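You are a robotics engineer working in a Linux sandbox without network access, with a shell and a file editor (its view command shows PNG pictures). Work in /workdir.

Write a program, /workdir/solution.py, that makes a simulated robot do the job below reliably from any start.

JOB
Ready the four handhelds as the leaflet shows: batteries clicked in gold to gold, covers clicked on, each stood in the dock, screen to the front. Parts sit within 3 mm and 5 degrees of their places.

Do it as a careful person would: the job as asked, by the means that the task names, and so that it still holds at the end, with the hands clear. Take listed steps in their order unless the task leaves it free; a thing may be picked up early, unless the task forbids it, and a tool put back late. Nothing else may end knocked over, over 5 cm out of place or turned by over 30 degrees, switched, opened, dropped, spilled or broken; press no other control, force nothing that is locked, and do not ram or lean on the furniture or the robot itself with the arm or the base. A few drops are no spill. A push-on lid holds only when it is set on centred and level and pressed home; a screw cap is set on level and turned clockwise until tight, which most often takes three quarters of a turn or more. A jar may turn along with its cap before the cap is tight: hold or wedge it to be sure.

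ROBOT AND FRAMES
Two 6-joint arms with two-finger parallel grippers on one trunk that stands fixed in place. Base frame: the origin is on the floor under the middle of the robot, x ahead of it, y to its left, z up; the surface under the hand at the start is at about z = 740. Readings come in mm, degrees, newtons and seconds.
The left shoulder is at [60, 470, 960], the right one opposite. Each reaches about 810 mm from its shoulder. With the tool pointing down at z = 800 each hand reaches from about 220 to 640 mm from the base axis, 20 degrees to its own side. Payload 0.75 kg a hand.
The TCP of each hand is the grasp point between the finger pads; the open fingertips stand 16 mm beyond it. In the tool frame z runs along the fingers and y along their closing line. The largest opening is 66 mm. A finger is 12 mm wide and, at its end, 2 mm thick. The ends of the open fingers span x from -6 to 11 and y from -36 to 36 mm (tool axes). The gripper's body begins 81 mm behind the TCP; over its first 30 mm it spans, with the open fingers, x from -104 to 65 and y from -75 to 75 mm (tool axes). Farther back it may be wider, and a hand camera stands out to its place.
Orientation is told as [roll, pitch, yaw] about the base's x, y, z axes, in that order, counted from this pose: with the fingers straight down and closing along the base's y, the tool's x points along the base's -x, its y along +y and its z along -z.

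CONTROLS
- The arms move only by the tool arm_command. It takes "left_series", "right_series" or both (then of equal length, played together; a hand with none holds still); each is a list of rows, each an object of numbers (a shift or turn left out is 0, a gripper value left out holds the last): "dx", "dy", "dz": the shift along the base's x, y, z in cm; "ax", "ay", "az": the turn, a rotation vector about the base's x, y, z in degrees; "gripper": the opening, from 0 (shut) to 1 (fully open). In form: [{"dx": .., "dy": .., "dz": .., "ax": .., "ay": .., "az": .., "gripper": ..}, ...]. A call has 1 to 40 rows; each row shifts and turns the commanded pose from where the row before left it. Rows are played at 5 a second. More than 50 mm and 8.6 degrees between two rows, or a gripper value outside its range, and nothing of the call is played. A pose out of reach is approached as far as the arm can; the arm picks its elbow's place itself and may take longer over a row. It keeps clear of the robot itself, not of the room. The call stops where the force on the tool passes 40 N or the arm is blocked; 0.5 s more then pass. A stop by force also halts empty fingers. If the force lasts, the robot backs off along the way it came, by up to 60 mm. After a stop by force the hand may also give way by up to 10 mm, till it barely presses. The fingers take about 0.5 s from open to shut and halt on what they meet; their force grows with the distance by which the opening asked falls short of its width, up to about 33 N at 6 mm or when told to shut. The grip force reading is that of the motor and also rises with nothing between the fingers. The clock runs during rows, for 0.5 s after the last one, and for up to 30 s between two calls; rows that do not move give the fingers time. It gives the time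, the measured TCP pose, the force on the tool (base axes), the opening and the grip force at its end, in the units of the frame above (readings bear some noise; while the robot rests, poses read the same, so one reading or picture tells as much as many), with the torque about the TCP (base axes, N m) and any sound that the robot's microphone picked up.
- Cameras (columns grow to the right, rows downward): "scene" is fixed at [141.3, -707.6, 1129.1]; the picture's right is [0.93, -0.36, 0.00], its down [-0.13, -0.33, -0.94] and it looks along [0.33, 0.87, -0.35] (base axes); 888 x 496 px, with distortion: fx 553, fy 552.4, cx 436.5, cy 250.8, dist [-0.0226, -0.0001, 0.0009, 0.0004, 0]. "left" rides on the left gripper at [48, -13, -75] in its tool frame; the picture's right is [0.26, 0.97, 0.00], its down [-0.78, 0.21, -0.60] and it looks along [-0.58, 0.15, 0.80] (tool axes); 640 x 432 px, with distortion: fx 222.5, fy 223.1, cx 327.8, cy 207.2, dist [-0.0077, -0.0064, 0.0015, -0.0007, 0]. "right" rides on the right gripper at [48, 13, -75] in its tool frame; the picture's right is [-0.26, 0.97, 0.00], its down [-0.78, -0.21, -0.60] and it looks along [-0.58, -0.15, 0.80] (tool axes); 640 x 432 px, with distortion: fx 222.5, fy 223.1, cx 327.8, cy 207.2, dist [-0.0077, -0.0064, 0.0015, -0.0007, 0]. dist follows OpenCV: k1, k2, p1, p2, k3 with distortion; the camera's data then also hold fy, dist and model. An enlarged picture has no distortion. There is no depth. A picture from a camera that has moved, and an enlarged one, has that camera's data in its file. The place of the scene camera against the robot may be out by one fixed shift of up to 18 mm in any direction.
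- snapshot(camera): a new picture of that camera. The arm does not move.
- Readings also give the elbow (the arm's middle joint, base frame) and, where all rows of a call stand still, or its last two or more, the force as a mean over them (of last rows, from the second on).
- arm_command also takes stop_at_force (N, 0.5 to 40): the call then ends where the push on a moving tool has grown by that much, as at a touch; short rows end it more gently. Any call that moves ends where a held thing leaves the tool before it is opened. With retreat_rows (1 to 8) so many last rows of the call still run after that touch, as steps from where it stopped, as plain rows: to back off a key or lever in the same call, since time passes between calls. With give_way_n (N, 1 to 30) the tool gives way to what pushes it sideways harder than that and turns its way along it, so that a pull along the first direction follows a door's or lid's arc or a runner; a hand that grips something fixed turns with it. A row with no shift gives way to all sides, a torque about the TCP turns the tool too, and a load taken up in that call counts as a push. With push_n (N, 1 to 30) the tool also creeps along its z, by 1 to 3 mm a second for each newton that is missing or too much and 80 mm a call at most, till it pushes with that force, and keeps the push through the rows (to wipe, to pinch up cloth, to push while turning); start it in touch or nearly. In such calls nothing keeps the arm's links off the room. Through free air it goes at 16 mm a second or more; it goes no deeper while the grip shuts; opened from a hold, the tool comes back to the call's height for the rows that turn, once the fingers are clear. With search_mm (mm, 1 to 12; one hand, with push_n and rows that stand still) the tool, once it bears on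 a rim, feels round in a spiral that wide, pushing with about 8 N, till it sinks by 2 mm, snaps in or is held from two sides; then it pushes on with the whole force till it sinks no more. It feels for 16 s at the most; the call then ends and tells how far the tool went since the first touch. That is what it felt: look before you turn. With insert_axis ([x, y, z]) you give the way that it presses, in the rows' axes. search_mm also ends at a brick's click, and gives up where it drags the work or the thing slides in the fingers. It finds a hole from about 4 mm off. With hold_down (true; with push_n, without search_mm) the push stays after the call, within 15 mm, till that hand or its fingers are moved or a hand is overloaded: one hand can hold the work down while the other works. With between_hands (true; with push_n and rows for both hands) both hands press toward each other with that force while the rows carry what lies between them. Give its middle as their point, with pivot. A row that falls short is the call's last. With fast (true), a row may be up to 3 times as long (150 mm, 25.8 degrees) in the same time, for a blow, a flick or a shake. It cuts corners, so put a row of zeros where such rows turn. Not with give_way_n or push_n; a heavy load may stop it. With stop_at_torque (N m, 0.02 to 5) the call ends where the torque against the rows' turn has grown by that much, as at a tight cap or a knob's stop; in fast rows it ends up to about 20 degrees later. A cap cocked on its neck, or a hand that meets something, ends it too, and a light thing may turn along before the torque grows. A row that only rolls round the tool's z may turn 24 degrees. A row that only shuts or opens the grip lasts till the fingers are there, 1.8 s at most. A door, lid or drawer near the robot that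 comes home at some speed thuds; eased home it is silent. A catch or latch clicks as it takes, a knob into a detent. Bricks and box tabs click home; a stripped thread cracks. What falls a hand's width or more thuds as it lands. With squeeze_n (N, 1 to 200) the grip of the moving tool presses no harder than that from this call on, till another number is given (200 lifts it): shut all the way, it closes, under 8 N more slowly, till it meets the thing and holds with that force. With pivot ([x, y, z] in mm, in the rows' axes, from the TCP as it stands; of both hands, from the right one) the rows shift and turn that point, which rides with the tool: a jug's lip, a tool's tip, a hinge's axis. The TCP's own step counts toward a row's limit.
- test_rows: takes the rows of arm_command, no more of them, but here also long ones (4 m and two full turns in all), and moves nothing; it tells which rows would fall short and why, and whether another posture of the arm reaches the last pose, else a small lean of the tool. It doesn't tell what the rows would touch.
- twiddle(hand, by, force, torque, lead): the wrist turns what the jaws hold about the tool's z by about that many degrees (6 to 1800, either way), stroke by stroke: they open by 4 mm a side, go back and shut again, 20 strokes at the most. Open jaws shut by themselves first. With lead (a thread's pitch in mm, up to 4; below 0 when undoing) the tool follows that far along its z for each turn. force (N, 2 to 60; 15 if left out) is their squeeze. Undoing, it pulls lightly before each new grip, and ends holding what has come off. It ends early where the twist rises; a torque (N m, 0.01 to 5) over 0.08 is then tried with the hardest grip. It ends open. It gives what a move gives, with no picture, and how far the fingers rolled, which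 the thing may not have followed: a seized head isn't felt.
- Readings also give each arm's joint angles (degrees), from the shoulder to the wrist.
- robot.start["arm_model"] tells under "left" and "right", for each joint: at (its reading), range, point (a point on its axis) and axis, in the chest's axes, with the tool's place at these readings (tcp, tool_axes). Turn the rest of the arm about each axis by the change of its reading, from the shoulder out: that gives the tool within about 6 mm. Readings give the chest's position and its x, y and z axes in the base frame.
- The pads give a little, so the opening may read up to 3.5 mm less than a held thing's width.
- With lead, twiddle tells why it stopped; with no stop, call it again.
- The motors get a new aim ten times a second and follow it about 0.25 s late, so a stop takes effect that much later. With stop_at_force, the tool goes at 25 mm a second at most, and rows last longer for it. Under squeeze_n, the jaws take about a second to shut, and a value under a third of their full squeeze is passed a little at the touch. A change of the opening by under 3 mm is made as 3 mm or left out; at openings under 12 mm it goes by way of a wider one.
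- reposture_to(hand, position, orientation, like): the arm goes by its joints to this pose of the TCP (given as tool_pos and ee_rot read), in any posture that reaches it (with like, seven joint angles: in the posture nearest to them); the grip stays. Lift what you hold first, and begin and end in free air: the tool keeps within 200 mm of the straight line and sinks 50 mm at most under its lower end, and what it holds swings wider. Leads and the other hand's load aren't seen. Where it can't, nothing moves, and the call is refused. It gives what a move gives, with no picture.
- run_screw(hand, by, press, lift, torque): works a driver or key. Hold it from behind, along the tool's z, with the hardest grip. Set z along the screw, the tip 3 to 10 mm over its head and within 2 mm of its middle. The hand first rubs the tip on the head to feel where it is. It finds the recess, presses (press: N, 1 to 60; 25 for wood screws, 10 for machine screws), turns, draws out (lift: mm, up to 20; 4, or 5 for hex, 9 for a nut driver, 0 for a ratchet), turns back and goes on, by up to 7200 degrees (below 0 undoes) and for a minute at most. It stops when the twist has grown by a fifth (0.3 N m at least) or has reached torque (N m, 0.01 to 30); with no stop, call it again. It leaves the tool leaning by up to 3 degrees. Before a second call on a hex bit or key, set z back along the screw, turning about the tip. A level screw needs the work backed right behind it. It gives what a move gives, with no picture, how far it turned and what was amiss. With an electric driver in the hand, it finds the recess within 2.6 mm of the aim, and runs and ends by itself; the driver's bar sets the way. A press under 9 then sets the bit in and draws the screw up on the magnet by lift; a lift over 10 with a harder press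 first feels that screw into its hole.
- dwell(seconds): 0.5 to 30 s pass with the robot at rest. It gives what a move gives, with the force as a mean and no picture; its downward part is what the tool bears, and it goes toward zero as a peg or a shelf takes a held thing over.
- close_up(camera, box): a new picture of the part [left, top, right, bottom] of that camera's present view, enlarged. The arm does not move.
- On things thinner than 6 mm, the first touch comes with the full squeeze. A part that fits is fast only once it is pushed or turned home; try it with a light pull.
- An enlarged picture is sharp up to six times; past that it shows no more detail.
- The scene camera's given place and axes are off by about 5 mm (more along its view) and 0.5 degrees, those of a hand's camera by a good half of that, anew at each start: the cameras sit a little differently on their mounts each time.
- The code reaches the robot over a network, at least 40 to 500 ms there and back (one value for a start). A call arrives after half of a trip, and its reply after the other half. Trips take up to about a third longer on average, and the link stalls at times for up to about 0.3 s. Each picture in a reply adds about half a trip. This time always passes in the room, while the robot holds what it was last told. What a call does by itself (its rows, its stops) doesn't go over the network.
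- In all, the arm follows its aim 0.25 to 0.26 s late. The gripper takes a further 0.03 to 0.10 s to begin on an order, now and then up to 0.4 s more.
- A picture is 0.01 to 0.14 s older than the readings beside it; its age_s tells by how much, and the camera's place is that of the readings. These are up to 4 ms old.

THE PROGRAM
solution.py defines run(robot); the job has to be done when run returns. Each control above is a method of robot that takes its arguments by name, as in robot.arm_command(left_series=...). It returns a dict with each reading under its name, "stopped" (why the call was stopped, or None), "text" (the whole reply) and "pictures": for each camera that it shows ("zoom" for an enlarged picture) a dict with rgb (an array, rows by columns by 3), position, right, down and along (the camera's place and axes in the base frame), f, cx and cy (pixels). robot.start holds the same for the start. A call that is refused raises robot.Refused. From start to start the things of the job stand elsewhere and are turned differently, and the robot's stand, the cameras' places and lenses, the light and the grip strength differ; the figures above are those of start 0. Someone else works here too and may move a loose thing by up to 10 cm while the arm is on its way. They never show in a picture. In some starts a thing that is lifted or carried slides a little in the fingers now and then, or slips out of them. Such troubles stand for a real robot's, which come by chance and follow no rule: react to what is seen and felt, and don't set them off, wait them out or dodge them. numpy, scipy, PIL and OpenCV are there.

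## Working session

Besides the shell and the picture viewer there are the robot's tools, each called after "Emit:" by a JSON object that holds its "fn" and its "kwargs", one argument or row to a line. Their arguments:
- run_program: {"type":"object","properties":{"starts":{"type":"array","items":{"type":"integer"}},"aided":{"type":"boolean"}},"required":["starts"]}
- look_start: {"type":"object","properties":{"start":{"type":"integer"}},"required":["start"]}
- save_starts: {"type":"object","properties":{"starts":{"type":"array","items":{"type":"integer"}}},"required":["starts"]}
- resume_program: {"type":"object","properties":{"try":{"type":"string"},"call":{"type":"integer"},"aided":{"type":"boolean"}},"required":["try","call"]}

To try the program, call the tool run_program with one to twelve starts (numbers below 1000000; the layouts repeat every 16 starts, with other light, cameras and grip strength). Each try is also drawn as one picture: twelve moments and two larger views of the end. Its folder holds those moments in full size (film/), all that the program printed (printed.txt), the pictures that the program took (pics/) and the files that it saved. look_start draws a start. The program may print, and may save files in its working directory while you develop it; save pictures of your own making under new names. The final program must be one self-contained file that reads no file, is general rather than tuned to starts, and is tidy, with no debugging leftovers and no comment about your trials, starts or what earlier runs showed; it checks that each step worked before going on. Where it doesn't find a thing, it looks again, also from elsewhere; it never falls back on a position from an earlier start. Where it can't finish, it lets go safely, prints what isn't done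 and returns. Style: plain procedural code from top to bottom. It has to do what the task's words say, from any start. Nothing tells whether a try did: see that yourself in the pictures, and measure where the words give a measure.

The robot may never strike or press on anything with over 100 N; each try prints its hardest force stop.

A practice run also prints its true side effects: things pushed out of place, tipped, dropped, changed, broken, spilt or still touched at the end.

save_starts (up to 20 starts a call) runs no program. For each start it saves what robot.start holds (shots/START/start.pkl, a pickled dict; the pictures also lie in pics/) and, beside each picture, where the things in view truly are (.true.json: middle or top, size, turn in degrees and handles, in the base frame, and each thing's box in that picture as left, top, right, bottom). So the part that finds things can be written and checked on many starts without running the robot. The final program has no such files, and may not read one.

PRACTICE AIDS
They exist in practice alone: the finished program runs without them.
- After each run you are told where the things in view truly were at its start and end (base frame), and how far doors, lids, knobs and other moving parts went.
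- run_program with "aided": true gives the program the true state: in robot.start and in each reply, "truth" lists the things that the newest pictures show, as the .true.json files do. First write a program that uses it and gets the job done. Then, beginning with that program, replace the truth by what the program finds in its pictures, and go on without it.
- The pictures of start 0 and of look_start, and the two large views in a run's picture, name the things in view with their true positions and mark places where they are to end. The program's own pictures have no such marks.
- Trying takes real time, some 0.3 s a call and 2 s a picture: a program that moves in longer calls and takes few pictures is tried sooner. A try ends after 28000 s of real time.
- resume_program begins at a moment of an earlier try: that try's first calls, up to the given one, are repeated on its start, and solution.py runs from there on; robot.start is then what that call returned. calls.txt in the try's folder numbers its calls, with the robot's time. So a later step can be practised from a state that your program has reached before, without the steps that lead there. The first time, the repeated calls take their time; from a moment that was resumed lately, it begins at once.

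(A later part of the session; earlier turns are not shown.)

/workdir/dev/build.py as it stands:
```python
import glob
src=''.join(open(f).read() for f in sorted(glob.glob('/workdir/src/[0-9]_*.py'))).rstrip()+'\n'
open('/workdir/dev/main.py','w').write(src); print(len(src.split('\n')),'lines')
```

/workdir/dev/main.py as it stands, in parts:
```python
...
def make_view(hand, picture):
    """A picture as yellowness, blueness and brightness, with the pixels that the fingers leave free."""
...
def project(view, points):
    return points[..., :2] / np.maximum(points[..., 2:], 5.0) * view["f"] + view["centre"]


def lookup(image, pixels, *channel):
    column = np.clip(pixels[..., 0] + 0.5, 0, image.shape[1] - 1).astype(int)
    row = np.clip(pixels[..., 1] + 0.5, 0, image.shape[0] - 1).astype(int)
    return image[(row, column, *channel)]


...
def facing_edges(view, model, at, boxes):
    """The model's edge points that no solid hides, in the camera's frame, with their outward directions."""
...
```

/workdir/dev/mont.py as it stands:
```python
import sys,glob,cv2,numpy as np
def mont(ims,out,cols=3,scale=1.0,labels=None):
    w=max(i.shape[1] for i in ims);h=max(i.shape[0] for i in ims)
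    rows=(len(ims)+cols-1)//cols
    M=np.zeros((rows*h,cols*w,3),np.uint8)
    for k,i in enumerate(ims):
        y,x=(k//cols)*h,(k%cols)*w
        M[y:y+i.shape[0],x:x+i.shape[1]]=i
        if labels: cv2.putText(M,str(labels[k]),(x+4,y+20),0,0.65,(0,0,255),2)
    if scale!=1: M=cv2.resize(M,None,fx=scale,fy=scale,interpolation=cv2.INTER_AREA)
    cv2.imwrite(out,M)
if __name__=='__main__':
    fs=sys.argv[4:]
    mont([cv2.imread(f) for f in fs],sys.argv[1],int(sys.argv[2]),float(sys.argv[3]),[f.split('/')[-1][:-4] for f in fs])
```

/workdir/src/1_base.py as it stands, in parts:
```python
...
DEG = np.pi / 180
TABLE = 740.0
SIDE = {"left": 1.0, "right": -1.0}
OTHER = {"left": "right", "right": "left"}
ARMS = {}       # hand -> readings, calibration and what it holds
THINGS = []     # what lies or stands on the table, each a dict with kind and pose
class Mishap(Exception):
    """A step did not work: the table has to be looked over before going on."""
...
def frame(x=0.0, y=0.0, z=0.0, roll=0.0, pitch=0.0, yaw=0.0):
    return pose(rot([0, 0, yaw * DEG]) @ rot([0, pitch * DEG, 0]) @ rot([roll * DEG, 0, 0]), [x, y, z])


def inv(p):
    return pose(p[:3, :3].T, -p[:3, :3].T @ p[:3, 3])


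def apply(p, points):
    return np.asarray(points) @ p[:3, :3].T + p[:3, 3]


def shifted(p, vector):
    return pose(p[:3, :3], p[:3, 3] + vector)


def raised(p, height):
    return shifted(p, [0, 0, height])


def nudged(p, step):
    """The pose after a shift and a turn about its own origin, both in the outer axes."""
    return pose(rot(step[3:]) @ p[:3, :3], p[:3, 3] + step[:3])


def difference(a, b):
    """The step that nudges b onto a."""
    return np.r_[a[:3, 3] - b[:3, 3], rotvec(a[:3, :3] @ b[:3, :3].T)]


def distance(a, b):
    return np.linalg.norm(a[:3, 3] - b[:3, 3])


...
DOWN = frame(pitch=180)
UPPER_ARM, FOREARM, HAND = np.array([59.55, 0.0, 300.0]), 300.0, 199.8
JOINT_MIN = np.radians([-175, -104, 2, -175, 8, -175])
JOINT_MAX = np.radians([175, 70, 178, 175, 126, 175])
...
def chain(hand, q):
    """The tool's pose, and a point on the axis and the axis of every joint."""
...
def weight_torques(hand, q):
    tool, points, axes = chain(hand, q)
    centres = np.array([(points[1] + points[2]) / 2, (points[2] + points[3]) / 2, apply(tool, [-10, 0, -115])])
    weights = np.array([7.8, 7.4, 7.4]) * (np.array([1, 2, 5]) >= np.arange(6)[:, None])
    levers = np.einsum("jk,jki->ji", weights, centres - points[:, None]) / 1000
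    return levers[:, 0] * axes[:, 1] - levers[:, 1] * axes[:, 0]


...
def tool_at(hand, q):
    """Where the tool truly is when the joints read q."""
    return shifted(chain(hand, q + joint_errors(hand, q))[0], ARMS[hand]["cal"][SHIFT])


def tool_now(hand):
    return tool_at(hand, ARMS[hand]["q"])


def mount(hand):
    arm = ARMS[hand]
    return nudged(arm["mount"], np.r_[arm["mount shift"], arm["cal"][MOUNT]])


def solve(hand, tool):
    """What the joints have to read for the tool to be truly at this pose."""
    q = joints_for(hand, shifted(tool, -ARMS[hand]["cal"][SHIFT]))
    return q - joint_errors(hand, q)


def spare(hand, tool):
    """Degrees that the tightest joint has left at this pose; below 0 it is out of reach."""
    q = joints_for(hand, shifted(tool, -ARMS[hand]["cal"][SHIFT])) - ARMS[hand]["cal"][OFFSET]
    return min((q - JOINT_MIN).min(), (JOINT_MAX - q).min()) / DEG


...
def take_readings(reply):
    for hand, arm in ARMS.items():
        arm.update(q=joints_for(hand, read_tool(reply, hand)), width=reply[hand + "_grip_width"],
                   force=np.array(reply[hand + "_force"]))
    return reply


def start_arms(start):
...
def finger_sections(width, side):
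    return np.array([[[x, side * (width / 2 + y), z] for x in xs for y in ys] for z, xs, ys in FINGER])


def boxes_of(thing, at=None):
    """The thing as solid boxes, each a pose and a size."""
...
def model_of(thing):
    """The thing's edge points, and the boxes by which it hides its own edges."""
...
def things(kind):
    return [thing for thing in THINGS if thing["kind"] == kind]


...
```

View /workdir/start0/pics/000_scene.png

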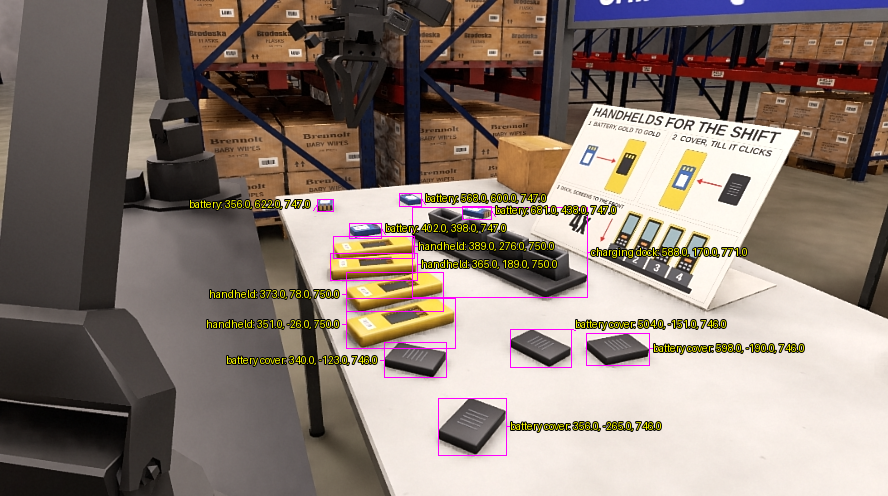

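```bash
cd /workdir && ls runs/002_start0/pics runs/003_start1/pics runs/005_start1/pics | head -80; python3 - <<'E'
import json,glob
for s in range(16):
    seen={}
    for f in glob.glob(f'shots/{s}/**/*.true.json',recursive=True):
        d=json.load(open(f))
        if s==0 and 'scene' in f: print(json.dumps(d)[:1500])
E
cat dev/kin.py
```

```text
runs/002_start0/pics:
000_left.json
000_left.png
000_right.json
000_right.png
000_scene.json
000_scene.png
001_zoom.json
001_zoom.png
002_zoom.json
002_zoom.png
003_zoom.json
003_zoom.png
004_zoom.json
004_zoom.png
005_zoom.json
005_zoom.png
006_zoom.json
006_zoom.png
007_zoom.json
007_zoom.png
008_zoom.json
008_zoom.png
009_zoom.json
009_zoom.png

runs/003_start1/pics:
000_left.json
000_left.png
000_right.json
000_right.png
000_scene.json
000_scene.png
027_left.json
027_left.png
028_zoom.json
028_zoom.png

runs/005_start1/pics:
000_left.json
000_left.png
000_right.json
000_right.png
000_scene.json
000_scene.png
004_zoom.json
004_zoom.png
005_zoom.json
005_zoom.png
006_zoom.json
006_zoom.png
007_zoom.json
007_zoom.png
008_zoom.json
008_zoom.png
009_zoom.json
009_zoom.png
010_zoom.json
010_zoom.png
011_zoom.json
011_zoom.png
012_zoom.json
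012_zoom.png
013_zoom.json
013_zoom.png
015_zoom.json
015_zoom.png
018_zoom.json
018_zoom.png
{"time_s": 0.0, "things": [{"name": "charging dock", "centre": [588.0, 170.0, 771.0], "size": [364.0, 106.0, 63.0], "yaw": 107.0, "tilt": 0, "foot_top_z": [740.0, 803.0], "box": [412, 207, 587, 297]}, {"name": "handheld", "centre": [389.0, 276.0, 750.0], "size": [56.0, 148.0, 20.0], "yaw": -90.0, "tilt": 0, "foot_top_z": [740.0, 760.0], "box": [333, 236, 414, 258]}, {"name": "handheld", "centre": [365.0, 189.0, 750.0], "size": [56.0, 148.0, 20.0], "yaw": -98.0, "tilt": 0, "foot_top_z": [740.0, 760.0], "box": [330, 253, 417, 280]}, {"name": "handheld", "centre": [373.0, 78.0, 750.0], "size": [56.0, 148.0, 20.0], "yaw": -81.0, "tilt": 0, "foot_top_z": [740.0, 760.0], "box": [346, 272, 443, 311]}, {"name": "handheld", "centre": [351.0, -26.0, 750.0], "size": [56.0, 148.0, 20.0], "yaw": -80.0, "tilt": 0, "foot_top_z": [740.0, 760.0], "box": [346, 298, 455, 348]}, {"name": "battery", "centre": [681.0, 438.0, 747.0], "size": [36.0, 58.0, 14.0], "yaw": -147.0, "tilt": 0, "foot_top_z": [740.0, 754.0], "box": [462, 206, 491, 219]}, {"name": "battery cover", "centre": [340.0, -123.0, 746.0], "size": [45.0, 67.0, 13.0], "yaw": 48.0, "tilt": 0, "foot_top_z": [740.0, 753.0], "box": [384, 342, 446, 377]}, {"name": "battery", "centre": [568.0, 600.0, 747.0], "size": [36.0, 58.0, 14.0], "yaw": 7.0, "tilt": 0, "foot_top_z": [740.0, 754.0], "box": [399, 193, 421, 206]}, {"name": "battery cover", "centre": [356.0, -265.0, 746.0], "size": [45.0, 67.0, 13.0], "yaw": -53.0, "tilt": 0, "foot_top_z"
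import numpy as np
from scipy.spatial.transform import Rotation
SIDE={"left":1.0,"right":-1.0}
FLIP=np.diag([-1.0,1.0,-1.0])
UP_X,UP_Z,FORE,HAND=59.55,300.0,300.0,199.8
QLO=np.radians([-175,-104,2,-175,-105,-175]); QHI=np.radians([175,70,178,175,126,175])
def rx(a): c,s=np.cos(a),np.sin(a); return np.array([[1,0,0],[0,c,-s],[0,s,c]])
def ry(a): c,s=np.cos(a),np.sin(a); return np.array([[c,0,s],[0,1,0],[-s,0,c]])
def rz(a): c,s=np.cos(a),np.sin(a); return np.array([[c,-s,0],[s,c,0],[0,0,1]])
def pose(R,p):
    T=np.eye(4); T[:3,:3]=R; T[:3,3]=p; return T
def inv(T): return pose(T[:3,:3].T,-T[:3,:3].T@T[:3,3])
def rotvec(R): return Rotation.from_matrix(R).as_rotvec()
def rot(v): return Rotation.from_rotvec(v).as_matrix()
def from_rpy(p,rpy): return pose(Rotation.from_euler('xyz',rpy,degrees=True).as_matrix()@FLIP,p)
def to_rpy(T): return Rotation.from_matrix(T[:3,:3]@FLIP).as_euler('xyz',degrees=True)
def shoulder(h): return np.array([60.0,470.0*SIDE[h],960.0])
def chain(h,q):
    s=-SIDE[h]; S=shoulder(h)
    R1=rz(s*q[0]); R2=R1@ry(q[1]); E=S+R2@[UP_X,0,UP_Z]
    R3=R2@ry(q[2]); W=E+R3[:,2]*FORE
    R4=R3@rz(s*q[3]); R5=R4@ry(q[4]); R6=R5@rz(s*q[5])
    T=pose(R6,W+R6[:,2]*HAND)
    return T,np.array([S,S,E,W,W,W]),np.array([[0,0,s],R1[:,1],R1[:,1],s*R3[:,2],R4[:,1],s*R5[:,2]])
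def fk(h,q): return chain(h,q)[0]
def jac(h,q):
    T,P,A=chain(h,q); return np.vstack([np.cross(A,T[:3,3]-P).T,A.T])
def wrap(a): return (a+np.pi)%(2*np.pi)-np.pi
def ik(h,T,flip=False):
    s=-SIDE[h]; W=T[:3,3]-HAND*T[:3,2]-shoulder(h)
    a1=np.arctan2(W[1],W[0]); r=np.hypot(W[0],W[1])
    L1=np.hypot(UP_X,UP_Z); b=np.arctan2(UP_X,UP_Z)
    c=(r*r+W[2]**2-L1*L1-FORE*FORE)/(2*L1*FORE)
    if abs(c)>=1: return None
    g=np.arccos(c); q2=np.arctan2(r,W[2])-np.arctan2(FORE*np.sin(g),L1+FORE*np.cos(g))-b; q3=g+b
    M=(rz(a1)@ry(q2+q3)).T@T[:3,:3]
    q5=np.arccos(np.clip(M[2,2],-1,1)); a4=np.arctan2(M[1,2],M[0,2]); a6=np.arctan2(M[2,1],-M[2,0])
    if flip: q5=-q5; a4=wrap(a4+np.pi); a6=wrap(a6+np.pi)
    return np.array([s*a1,q2,q3,s*a4,q5,s*a6])
def read_T(r,h): return from_rpy(r[h+'_tool_pos'],r[h+'_ee_rot'])
def read_q(r,h): return np.radians(np.delete(r[h+'_joint angles'],2))
def rows_between(Ts):
    out=[]
    for A,B in zip(Ts[:-1],Ts[1:]):
        d=(B[:3,3]-A[:3,3])/10; w=np.degrees(rotvec(B[:3,:3]@A[:3,:3].T))
        out.append(dict(zip(("dx","dy","dz","ax","ay","az"),map(float,np.r_[d,w]))))
    return out
def qpath(h,q0,q1,mm=35,deg=7):
    n=1
    while True:
        Ts=[fk(h,q0+(q1-q0)*k/n) for k in range(n+1)]
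        rows=rows_between(Ts)
        if all(np.linalg.norm([r['dx'],r['dy'],r['dz']])*10<mm and np.linalg.norm([r['ax'],r['ay'],r['az']])<deg for r in rows): return rows
        n+=1
def fine_q(r,h):
    q0=read_q(r,h); T=read_T(r,h); Tq,P,A=chain(h,q0)
    J=np.vstack([np.eye(6)/np.radians(.05),np.cross(A,Tq[:3,3]-P).T/.25,A.T/np.radians(.06),(np.cross(A,P[2]-P)*(np.arange(6)<2)[:,None]).T/.12])
    y=np.r_[np.zeros(6),(T[:3,3]-Tq[:3,3])/.25,rotvec(T[:3,:3]@Tq[:3,:3].T)/np.radians(.06),(r[h+'_elbow']-P[2])/.12]
    return q0+np.linalg.lstsq(J,y,rcond=None)[0]
```

```bash
cd /workdir && python3 - <<'E'
import json,glob,pickle
L={}
for s in range(16):
    seen={}
    for f in glob.glob(f'shots/{s}/**/*.true.json',recursive=True):
        d=json.load(open(f))
        for t in d['things']:
            seen[(t['name'],tuple(t['centre']))]=t
    L[s]=list(seen.values())
    print(s)
    for n in ['handheld','battery','battery cover','charging dock','leaflet']:
        print('  ',n[:9].ljust(9),[(int(t['centre'][0]),int(t['centre'][1]),int(t['yaw'])) for t in L[s] if t['name']==n])
pickle.dump(L,open('dev/layouts.pkl','wb'))
print({t['name'] for s in L for t in L[s]})
E
python3 dev/mont.py /tmp/m.png 3 0.7 runs/002_start0/pics/00[1-9]_zoom.png
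```

```text
0
   handheld  [(389, 276, -90), (365, 189, -98), (373, 78, -81), (351, -26, -80)]
   battery   [(681, 438, -147), (568, 600, 7), (402, 398, -84), (356, 622, 168)]
   battery c [(340, -123, 48), (356, -265, -53), (504, -151, -159), (598, -190, -91)]
   charging  [(588, 170, 107)]
   leaflet   []
1
   handheld  [(283, 168, -82), (268, 69, -97), (267, -26, -99), (310, -139, -91)]
   battery   [(468, 310, -147), (244, 254, 115), (284, 331, 124), (274, 429, -49)]
   battery c [(229, -252, -73), (252, -338, -74), (348, -226, -89), (487, -328, 40)]
   charging  [(492, -13, -98)]
   leaflet   [(731, 87, -78)]
2
   handheld  [(312, 230, -82), (296, 121, -97), (316, 12, -88), (313, -87, -75)]
   battery   [(335, 373, -39), (454, 377, -169), (546, 374, 61), (374, 520, 91)]
   battery c [(298, -198, 151), (415, -373, -97), (532, -185, -54), (392, -266, -100)]
   charging  [(557, 74, -105)]
   leaflet   []
3
   handheld  [(306, 141, -61), (339, 21, -96), (322, -69, -87), (354, -158, 87)]
   battery   [(283, 270, 81), (345, 492, -159), (559, 463, 93), (429, 273, 137)]
   battery c [(269, -293, 106), (340, -395, -75), (522, -251, -77), (431, -325, -84)]
   charging  [(534, -3, -93)]
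   leaflet   []
4
   handheld  [(291, 213, -91), (277, 121, -83), (291, 37, -88), (281, -106, -86)]
   battery   [(285, 326, -128), (463, 433, -112), (512, 310, 67), (244, 508, 144)]
   battery c [(273, -211, -87), (397, -365, -116), (414, -188, -113), (389, -285, -90)]
   charging  [(507, 63, -77)]
   leaflet   [(764, 101, -87)]
5
   handheld  [(359, 168, -88), (304, 86, -86), (313, -15, -106), (320, -112, -94)]
   battery   [(407, 264, -5), (544, 346, -151), (289, 343, 77), (391, 497, -179)]
   battery c [(278, -249, -70), (335, -364, -99), (432, -207, -164), (434, -355, -75)]
   charging  [(560, 0, -86)]
   leaflet   []
6
   handheld  [(329, 202, -112), (305, 56, -89), (348, -35, -91), (346, -112, -91)]
   battery   [(256, 326, 13), (421, 497, -75), (633, 302, 84), (369, 329, -180)]
   battery c [(283, -225, 94), (312, -324, -75), (377, -218, -94), (478, -209, -56)]
   charging  [(544, 43, -103)]
   leaflet   []
7
   handheld  [(299, 143, -85), (325, 11, -95), (317, -70, -90), (328, -156, -96)]
   battery   [(526, 388, -149), (299, 361, 27), (438, 264, 129), (322, 213, 83)]
   battery c [(300, -296, -99), (316, -422, -63), (560, -255, -96), (555, -391, -91)]
   charging  [(536, 6, -103)]
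   leaflet   []
8
   handheld  [(299, 232, -97), (272, 91, -70), (312, -35, -88), (264, -143, -87)]
   battery   [(316, 324, -142), (205, 376, 37), (516, 252, -174), (409, 533, 56)]
   battery c [(242, -241, -91), (265, -356, -100), (416, -252, -101), (391, -364, -114)]
   charging  [(475, -6, -95)]
   leaflet   [(704, 92, -84)]
9
   handheld  [(318, 117, -101), (343, 23, -88), (307, -63, -99), (303, -180, -101)]
   battery   [(255, 221, 172), (369, 221, 167), (514, 273, -63), (380, 355, 99)]
   battery c [(302, -280, 83), (282, -401, -56), (556, -276, -164), (510, -433, -85)]
   charging  [(513, -15, -83)]
   leaflet   []
10
   handheld  [(308, 69, -88), (350, -38, -81), (351, -133, -88), (298, -214, -85)]
   battery   [(384, 371, 3), (617, 251, -15), (433, 176, -137), (271, 200, 156)]
   battery c [(289, -296, -102), (322, -388, -107), (570, -354, -79), (471, -484, -105)]
   charging  [(517, -97, -84)]
   leaflet   [(756, -180, -94)]
11
   handheld  [(337, 159, -91), (326, 79, -89), (305, -32, -82), (352, -118, -90)]
   battery   [(387, 519, -71), (359, 377, -90), (487, 345, 139), (456, 261, 25)]
   battery c [(307, -229, -83), (279, -359, -98), (455, -252, -78), (371, -343, 39)]
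   charging  [(539, 2, -103)]
   leaflet   []
12
   handheld  [(432, 270, -80), (450, 170, -80), (428, 69, -90), (411, -49, -114)]
   battery   [(460, 608, 71), (360, 589, 50), (675, 344, -107), (558, 417, 23)]
   battery c [(419, -161, -94), (428, -270, -110), (643, -180, 38), (622, -276, -66)]
   charging  [(643, 102, -102)]
   leaflet   []
13
   handheld  [(377, 164, -93), (392, 33, 91), (396, -72, -89), (375, -183, -73)]
   battery   [(406, 411, -113), (323, 402, -155), (386, 246, 170), (618, 336, -3)]
   battery c [(329, -302, -15), (382, -438, -83), (524, -287, -85), (595, -394, -112)]
   charging  [(593, -52, -94)]
   leaflet   []
14
   handheld  [(321, 301, -121), (302, 140, -104), (335, 12, -95), (321, -67, -90)]
   battery   [(364, 463, -118), (280, 476, 24), (591, 326, 162), (483, 387, 16)]
   battery c [(250, -160, 49), (395, -367, -90), (474, -249, -80), (372, -279, -93)]
   charging  [(485, 69, -91)]
   leaflet   [(699, 21, -97)]
15
   handheld  [(331, 121, -98), (311, 27, -92), (299, -62, -82), (262, -178, -87)]
   battery   [(475, 175, -43), (303, 390, 138), (299, 277, 14), (622, 292, -178)]
   battery c [(261, -278, -99), (231, -397, 130), (358, -311, 118), (478, -402, -79)]
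   charging  [(490, -78, -86)]
   leaflet   [(709, -68, -88)]
{'handheld', 'battery', 'battery cover', 'leaflet', 'charging dock'}
```

View /tmp/m.png

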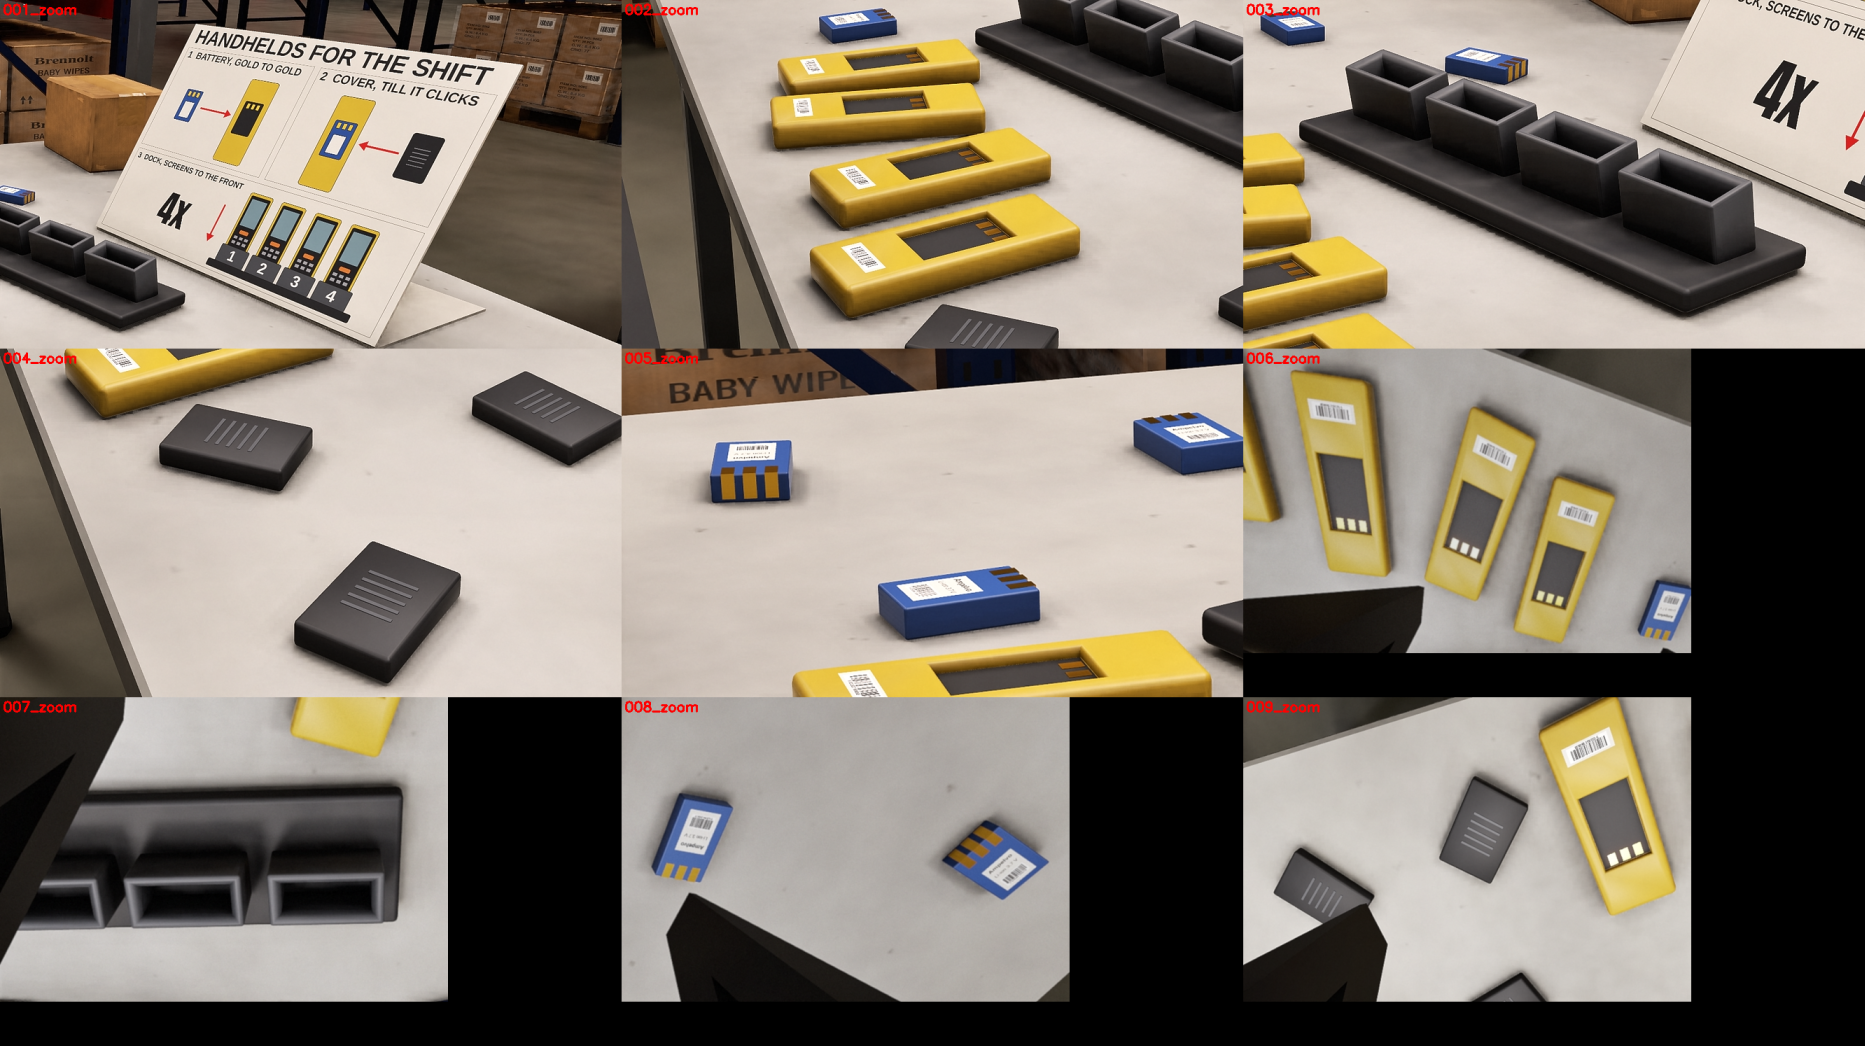

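```bash
cd /workdir && df -h . | tail -1 && sed -i 's/JOINT_MIN = np.radians(\[-175, -104, 2, -175, 8, -175\])/JOINT_MIN = np.radians([-175, -104, 20, -175, 8, -175])/' src/1_base.py && cat > src/3_motion.py <<'E'
# ---------------------------------------------------------------- moving

ROW_KEYS = ("dx", "dy", "dz", "ax", "ay", "az")
DROOP = np.radians([0, 0.19, 0.13, 0, 0, 0])      # per N m: how far a joint rests from its command
UP = np.array([0, 0, 1.0])
OPEN = 66.0


def box_points(at, size, step):
    """Points on the surface of a box."""
    grid = np.array(list(product(*[np.linspace(-1, 1, 2 + int(side / step)) for side in size])))
    return apply(at, grid[np.abs(grid).max(1) == 1] * size / 2)


BODY = np.r_[box_points(frame(-18, 0, -116), np.array([172, 150, 70]), 30),
             box_points(frame(50, 0, -80), np.array([36, 60, 30]), 30),
             box_points(frame(0, 0, -200), np.array([80, 80, 80]), 41)]


def hand_points(width):
    """Points on the hand's surface in the tool frame: the fingers first."""
    sections = np.array([finger_sections(width, side) for side in (-1, 1)])
    between = [sections[:, :-1] + share * np.diff(sections, axis=1) for share in (0, 0.25, 0.5, 0.75)]
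    return np.r_[np.reshape(between, (-1, 3)), BODY]


def obstacles(*ignored):
    """Everything known as boxes, with the leaflet that stands behind the dock."""
    boxes = [box for thing in THINGS if not any(thing is other for other in ignored) for box in boxes_of(thing)]
    for dock in things("dock"):
        boxes.append((frame(dock["pose"][0, 3] + 235, dock["pose"][1, 3], TABLE + 130), np.array([220, 640, 280])))
    return boxes


def clearance(points, boxes):
    """The least distance of the points from the table and the boxes."""
    result = points[:, 2].min() - TABLE
    low, high = points.min(0), points.max(0)
    for at, size in boxes:
        if np.linalg.norm(np.clip(at[:3, 3], low, high) - at[:3, 3]) < np.linalg.norm(size) / 2 + result:
            beyond = np.abs((points - at[:3, 3]) @ at[:3, :3]) - size / 2
            gaps = np.linalg.norm(np.maximum(beyond, 0), axis=1) + np.minimum(beyond.max(1), 0)
            result = min(result, gaps.min())
    return result


def moving_points(hand):
    """The hand and what it holds, in the tool frame."""
    arm = ARMS[hand]
    load = boxes_of(arm["held"], inv(arm["grasp"])) if arm["held"] else []
    return np.concatenate([hand_points(arm["width"])] + [box_points(at, size, 20) for at, size in load])


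def note(reply):
    """Takes in the readings of a reply; a held thing goes with its hand."""
    take_readings(reply)
    for hand, arm in ARMS.items():
        if arm["held"]:
            arm["held"]["pose"] = tool_now(hand) @ inv(arm["grasp"])
    return reply


def rows_between(hand, start, end, longest):
    """Rows that take the command from one set of joint angles straight to another."""
    count = 1
    while True:
        tools = [chain(hand, q)[0] for q in np.linspace(start, end, count + 1)]
        steps = np.array([difference(b, a) for a, b in zip(tools, tools[1:])]) / np.repeat([10, DEG], 3)
        excess = max(np.linalg.norm(steps[:, :3], axis=1).max() * 10 / longest,
                     np.linalg.norm(steps[:, 3:], axis=1).max() / 8.2)
        if excess <= 1:
            return [dict(zip(ROW_KEYS, map(float, step))) for step in steps]
        count = max(count + 1, int(count * excess))


def play(robot, hand, rows, **options):
    """Plays rows; after a stop the command starts afresh from where the arm is."""
    for first in range(0, len(rows), 40):
        reply = note(robot.arm_command(**{hand + "_series": rows[first:first + 40]}, **options))
        if reply["stopped"] or "out of reach" in reply["text"]:
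            ARMS[hand]["aim"] = ARMS[hand]["q"]
            return dict(reply, stopped=reply["stopped"] or "out of reach")
    return reply


def command(robot, hand, aims, longest=45, **options):
    """Sends the command through these joint angles."""
    arm = ARMS[hand]
    aims = [arm["aim"]] + [np.clip(aim, JOINT_MIN - 3 * DEG, JOINT_MAX + 3 * DEG) for aim in aims]
    arm["aim"] = aims[-1]
    return play(robot, hand, [row for a, b in zip(aims, aims[1:]) for row in rows_between(hand, a, b, longest)], **options)


def aim_for(hand, q):
    return q - DROOP * weight_torques(hand, q)


def route(hand, goal):
    """Joint angles for the lowest way to the goal that keeps clear of everything."""
    points, boxes = moving_points(hand), obstacles(ARMS[hand]["held"])
    start = tool_now(hand)
    lows = [apply(tool, points)[:, 2].min() for tool in (start, goal)]
    needed = min(14, *[clearance(apply(tool, points), boxes) - 4 for tool in (start, goal)])
    best = -np.inf, None
    for height in TABLE + np.array([0, 40, 55, 75, 100, 140, 190]):
        ends = [solve(hand, raised(tool, max(0, height - low))) for tool, low in zip((start, goal), lows)]
        way = [ARMS[hand]["q"]]
        for q in np.linspace(*ends, 2 + int(np.abs(ends[1] - ends[0]).max() / (15 * DEG))):
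            tool = tool_at(hand, q)
            lack = height - apply(tool, points)[:, 2].min()
            lifted = solve(hand, raised(tool, lack)) if lack > 3 else q
            way.append(lifted if np.abs(lifted - q).max() < 45 * DEG else q)
        way.append(solve(hand, goal))
        least = min(clearance(apply(tool_at(hand, q), points), boxes)
                    for a, b in zip(way, way[1:]) for q in np.linspace(a, b, 4, endpoint=False))
        best = max(best, (least, way), key=lambda option: option[0])
        if least >= needed:
            break
    if best[0] < min(needed, 4):
        raise Mishap(f"the {hand} hand has no clear way")
    return [b for a, b in zip(best[1], best[1][1:]) if np.abs(b - a).max() > 1e-3] or best[1][-1:]


def travel(robot, hand, goal):
    """Goes through free air to within some millimetres of the goal."""
    reply = command(robot, hand, [aim_for(hand, q) for q in route(hand, goal)])
    if reply["stopped"]:
        raise Mishap(f"the {hand} hand was stopped on its way: {reply['stopped']}")


def step_to(robot, hand, goal, **options):
    """A short move, commanded by the difference from where the tool has truly got to."""
    arm = ARMS[hand]
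    return command(robot, hand, [arm["aim"] + solve(hand, goal) - arm["q"]], **options)


def approach(robot, hand, goal, back, gaps):
    """Closes in on the goal from the direction back, through the gaps, taking out part of the error at each."""
    for gap in gaps:
        error = difference(shifted(goal, back * gap), tool_now(hand))
        ahead = error[:3] @ back
        step = 0.65 * error
        step[:3] += back * (min(ahead, 0) - 0.65 * ahead)
        reply = step_to(robot, hand, nudged(tool_now(hand), step))
        if reply["stopped"]:
            raise Mishap(f"the {hand} hand was stopped as it closed in: {reply['stopped']}")


def set_grip(robot, hand, width):
    return play(robot, hand, [{"gripper": width / OPEN}, {}])


def rest_pose(hand):
    return frame(300, 480 * SIDE[hand], 1000) @ DOWN


def park(robot, hand):
    if distance(tool_now(hand), rest_pose(hand)) > 40:
        travel(robot, hand, rest_pose(hand))


def look(robot, hand, box):
    return make_view(hand, robot.close_up(camera=hand, box=box)["pictures"]["zoom"])


def look_at(robot, hand, *solids):
    """A close-up that frames these boxes."""
    f, centre = ARMS[hand]["lens"]
    corners = np.concatenate([box_points(at, size + 24, 1000) for at, size in solids])
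    pixels = project({"f": f, "centre": centre}, apply(inv(tool_now(hand) @ mount(hand)), corners))
    whole = np.array([640, 432])
    low, high = np.clip(pixels.min(0), 0, whole), np.clip(pixels.max(0), 0, whole)
    size = whole * np.clip(((high - low) / whole).max(), 0.25, 1)
    corner = np.clip((low + high - size) / 2, 0, whole - size)
    return look(robot, hand, [int(v) for v in (*corner, *(corner + size))])


E
cat > src/4_survey.py <<'E'
# ---------------------------------------------------------------- looking the table over

SURVEY_BOX = [60, 0, 580, 310]
SURVEY = [(270, 500, 1000, 0, 0, 0), (450, 500, 990, 0, 0, -30), (430, 330, 970, 0, 15, -75), (300, 300, 930, -20, 0, 35),
          (270, 130, 980, 0, 0, 0), (430, 110, 960, 0, -30, -10), (330, 40, 930, 0, -25, -150)]
COUNT = {"dock": 1, "handheld": 4, "battery": 4, "cover": 4}


def survey_pose(hand, x, y, z, roll, pitch, yaw):
    s = SIDE[hand]
    return frame(x, s * y, z, s * roll, pitch, s * yaw) @ DOWN


E
cat > dev/harness.py <<'E'
"""development harness: logs calls, checkpoints state"""
import sys,pickle,copy,time,os,traceback
sys.path.insert(0,'/workdir/dev')
import numpy as np, cv2
import main as M
np.set_printoptions(precision=1,suppress=True,linewidth=220)
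class Logged:
    def __init__(s,robot,n=0):
        s.robot=robot; s.start=robot.start; s.Refused=robot.Refused; s.log=[('start',{},strip(robot.start))]; s.n=n; s.truth=robot.start.get('truth'); s.last=robot.start
    def __getattr__(s,name):
        def call(**kw):
            r=getattr(s.robot,name)(**kw); s.n+=1; s.log.append((name,kw,strip(r)))
            if r.get('truth'): s.truth=r['truth']
            if 'left_tool_pos' in r: s.last=r
            extra=[l for l in r['text'].split('\n') if not l.startswith(('time','left_','right_','chest','left joints','right joints'))]
            if name!='close_up' and (extra or r.get('stopped')): print('   >>',s.n,r.get('stopped'),extra)
            return r
        return call
    def save(s): pickle.dump(s.log,open('log.pkl','wb'))
def strip(r):
    r=dict(r); r['pictures']={k:{a:b for a,b in p.items() if a!='rgb'} for k,p in (r.get('pictures') or {}).items()}; return r
def load(folder):
    import glob
    log=pickle.load(open(folder+'/log.pkl','rb'))
    files=sorted(glob.glob(folder+'/pics/*_zoom.png'),key=lambda f:int(os.path.basename(f).split('_')[0])); k=0
    for name,kw,r in log:
        if name=='close_up': r['pictures']['zoom']['file']=files[k]; k+=1
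    return log
def with_rgb(p): return dict(p,rgb=cv2.imread(p['file'])[...,::-1])
def draw(view,thing,at,img,col=(0,255,0),boxes=None,scale=1):
    model,own=M.model_of(thing)
    i,p,o=M.facing_edges(view,model,at,(boxes or [])+[(at@a,s) for a,s in own]); px=M.project(view,p)
    for (u,v),f in zip(px,M.lookup(view['free'],px)):
        if f: cv2.circle(img,(int(((u+.5)*scale-.5)*8),int(((v+.5)*scale-.5)*8)),8,col,-1,cv2.LINE_AA,3)
def rpy(T):
    from scipy.spatial.transform import Rotation
    return Rotation.from_matrix(T[:3,:3]).as_euler('xyz',degrees=True)
def show(T): return '%s %s'%(T[:3,3],rpy(T))
E
python3 dev/build.py; cat > solution.py <<'E'
import sys; sys.path.insert(0,'/workdir/dev')
from harness import *
def run(robot):
    robot=Logged(robot)
    try:
        M.start_arms(robot.start)
        for h in M.SIDE: M.ARMS[h]['aim']=M.aim_for(h,M.ARMS[h]['q'])
        for h in M.SIDE:
            M.park(robot,M.OTHER[h])
            for p in M.SURVEY:
                G=M.survey_pose(h,*p); M.travel(robot,h,G); M.look(robot,h,M.SURVEY_BOX)
                print(h,p,M.difference(M.tool_now(h),G)/np.repeat([1,M.DEG],3))
    finally: robot.save()
E
cd dev && python3 -c "
from harness import *
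import pickle
M.start_arms(pickle.load(open('/workdir/shots/0/start.pkl','rb')))
for h in M.SIDE:
    for p in M.SURVEY:
        G=M.survey_pose(h,*p); print(h,p,'%.0f'%M.spare(h,G),M.solve(h,G)/M.DEG); t=time.time(); w=M.route(h,G); print('   ',len(w),time.time()-t); M.ARMS[h]['q']=w[-1]
"
```

```text
/dev/vda        252G  2.4G   79G   3% /
764 lines
left (270, 500, 1000, 0, 0, 0) 46 [ -8.1 -26.9 127.8  -0.   79.5  -8.1]
    4 0.005831003189086914
left (450, 500, 990, 0, 0, -30) 48 [ -4.4   7.3  94.7  -0.   78.5 -34.4]
    3 0.004811763763427734
left (430, 330, 970, 0, 15, -75) 40 [ 26.4  15.2  88.8 -11.2  86.4 -47. ]
    3 0.004750490188598633
left (300, 300, 930, -20, 0, 35) 35 [ 29.6 -17.  136.6  12.4  43.3  56.9]
    7 0.007978200912475586
left (270, 130, 980, 0, 0, 0) 49 [58.3  9.3 94.   0.  77.2 58.3]
    3 0.0050084590911865234
left (430, 110, 960, 0, -30, -10) 43 [ 51.6  18.5  89.8 -25.   51.6  53.8]
    2 0.003960132598876953
left (330, 40, 930, 0, -25, -150) 34 [  48.5   35.7   65.8   24.4   84.7 -105.1]
    11 0.011684179306030273
right (270, 500, 1000, 0, 0, 0) 46 [ -8.1 -26.9 127.8  -0.   79.5  -8.1]
    5 0.0064296722412109375
right (450, 500, 990, 0, 0, -30) 48 [ -4.4   7.3  94.7  -0.   78.5 -34.4]
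    3 0.004768848419189453
right (430, 330, 970, 0, 15, -75) 40 [ 26.4  15.2  88.8 -11.2  86.4 -47. ]
    3 0.004736900329589844
right (300, 300, 930, -20, 0, 35) 35 [ 29.6 -17.  136.6  12.4  43.3  56.9]
    7 0.008015632629394531
right (270, 130, 980, 0, 0, 0) 49 [58.3  9.3 94.   0.  77.2 58.3]
    3 0.00472712516784668
right (430, 110, 960, 0, -30, -10) 43 [ 51.6  18.5  89.8 -25.   51.6  53.8]
    2 0.0039136409759521484
right (330, 40, 930, 0, -25, -150) 34 [  48.5   35.7   65.8   24.4   84.7 -105.1]
    11 0.011299371719360352
```

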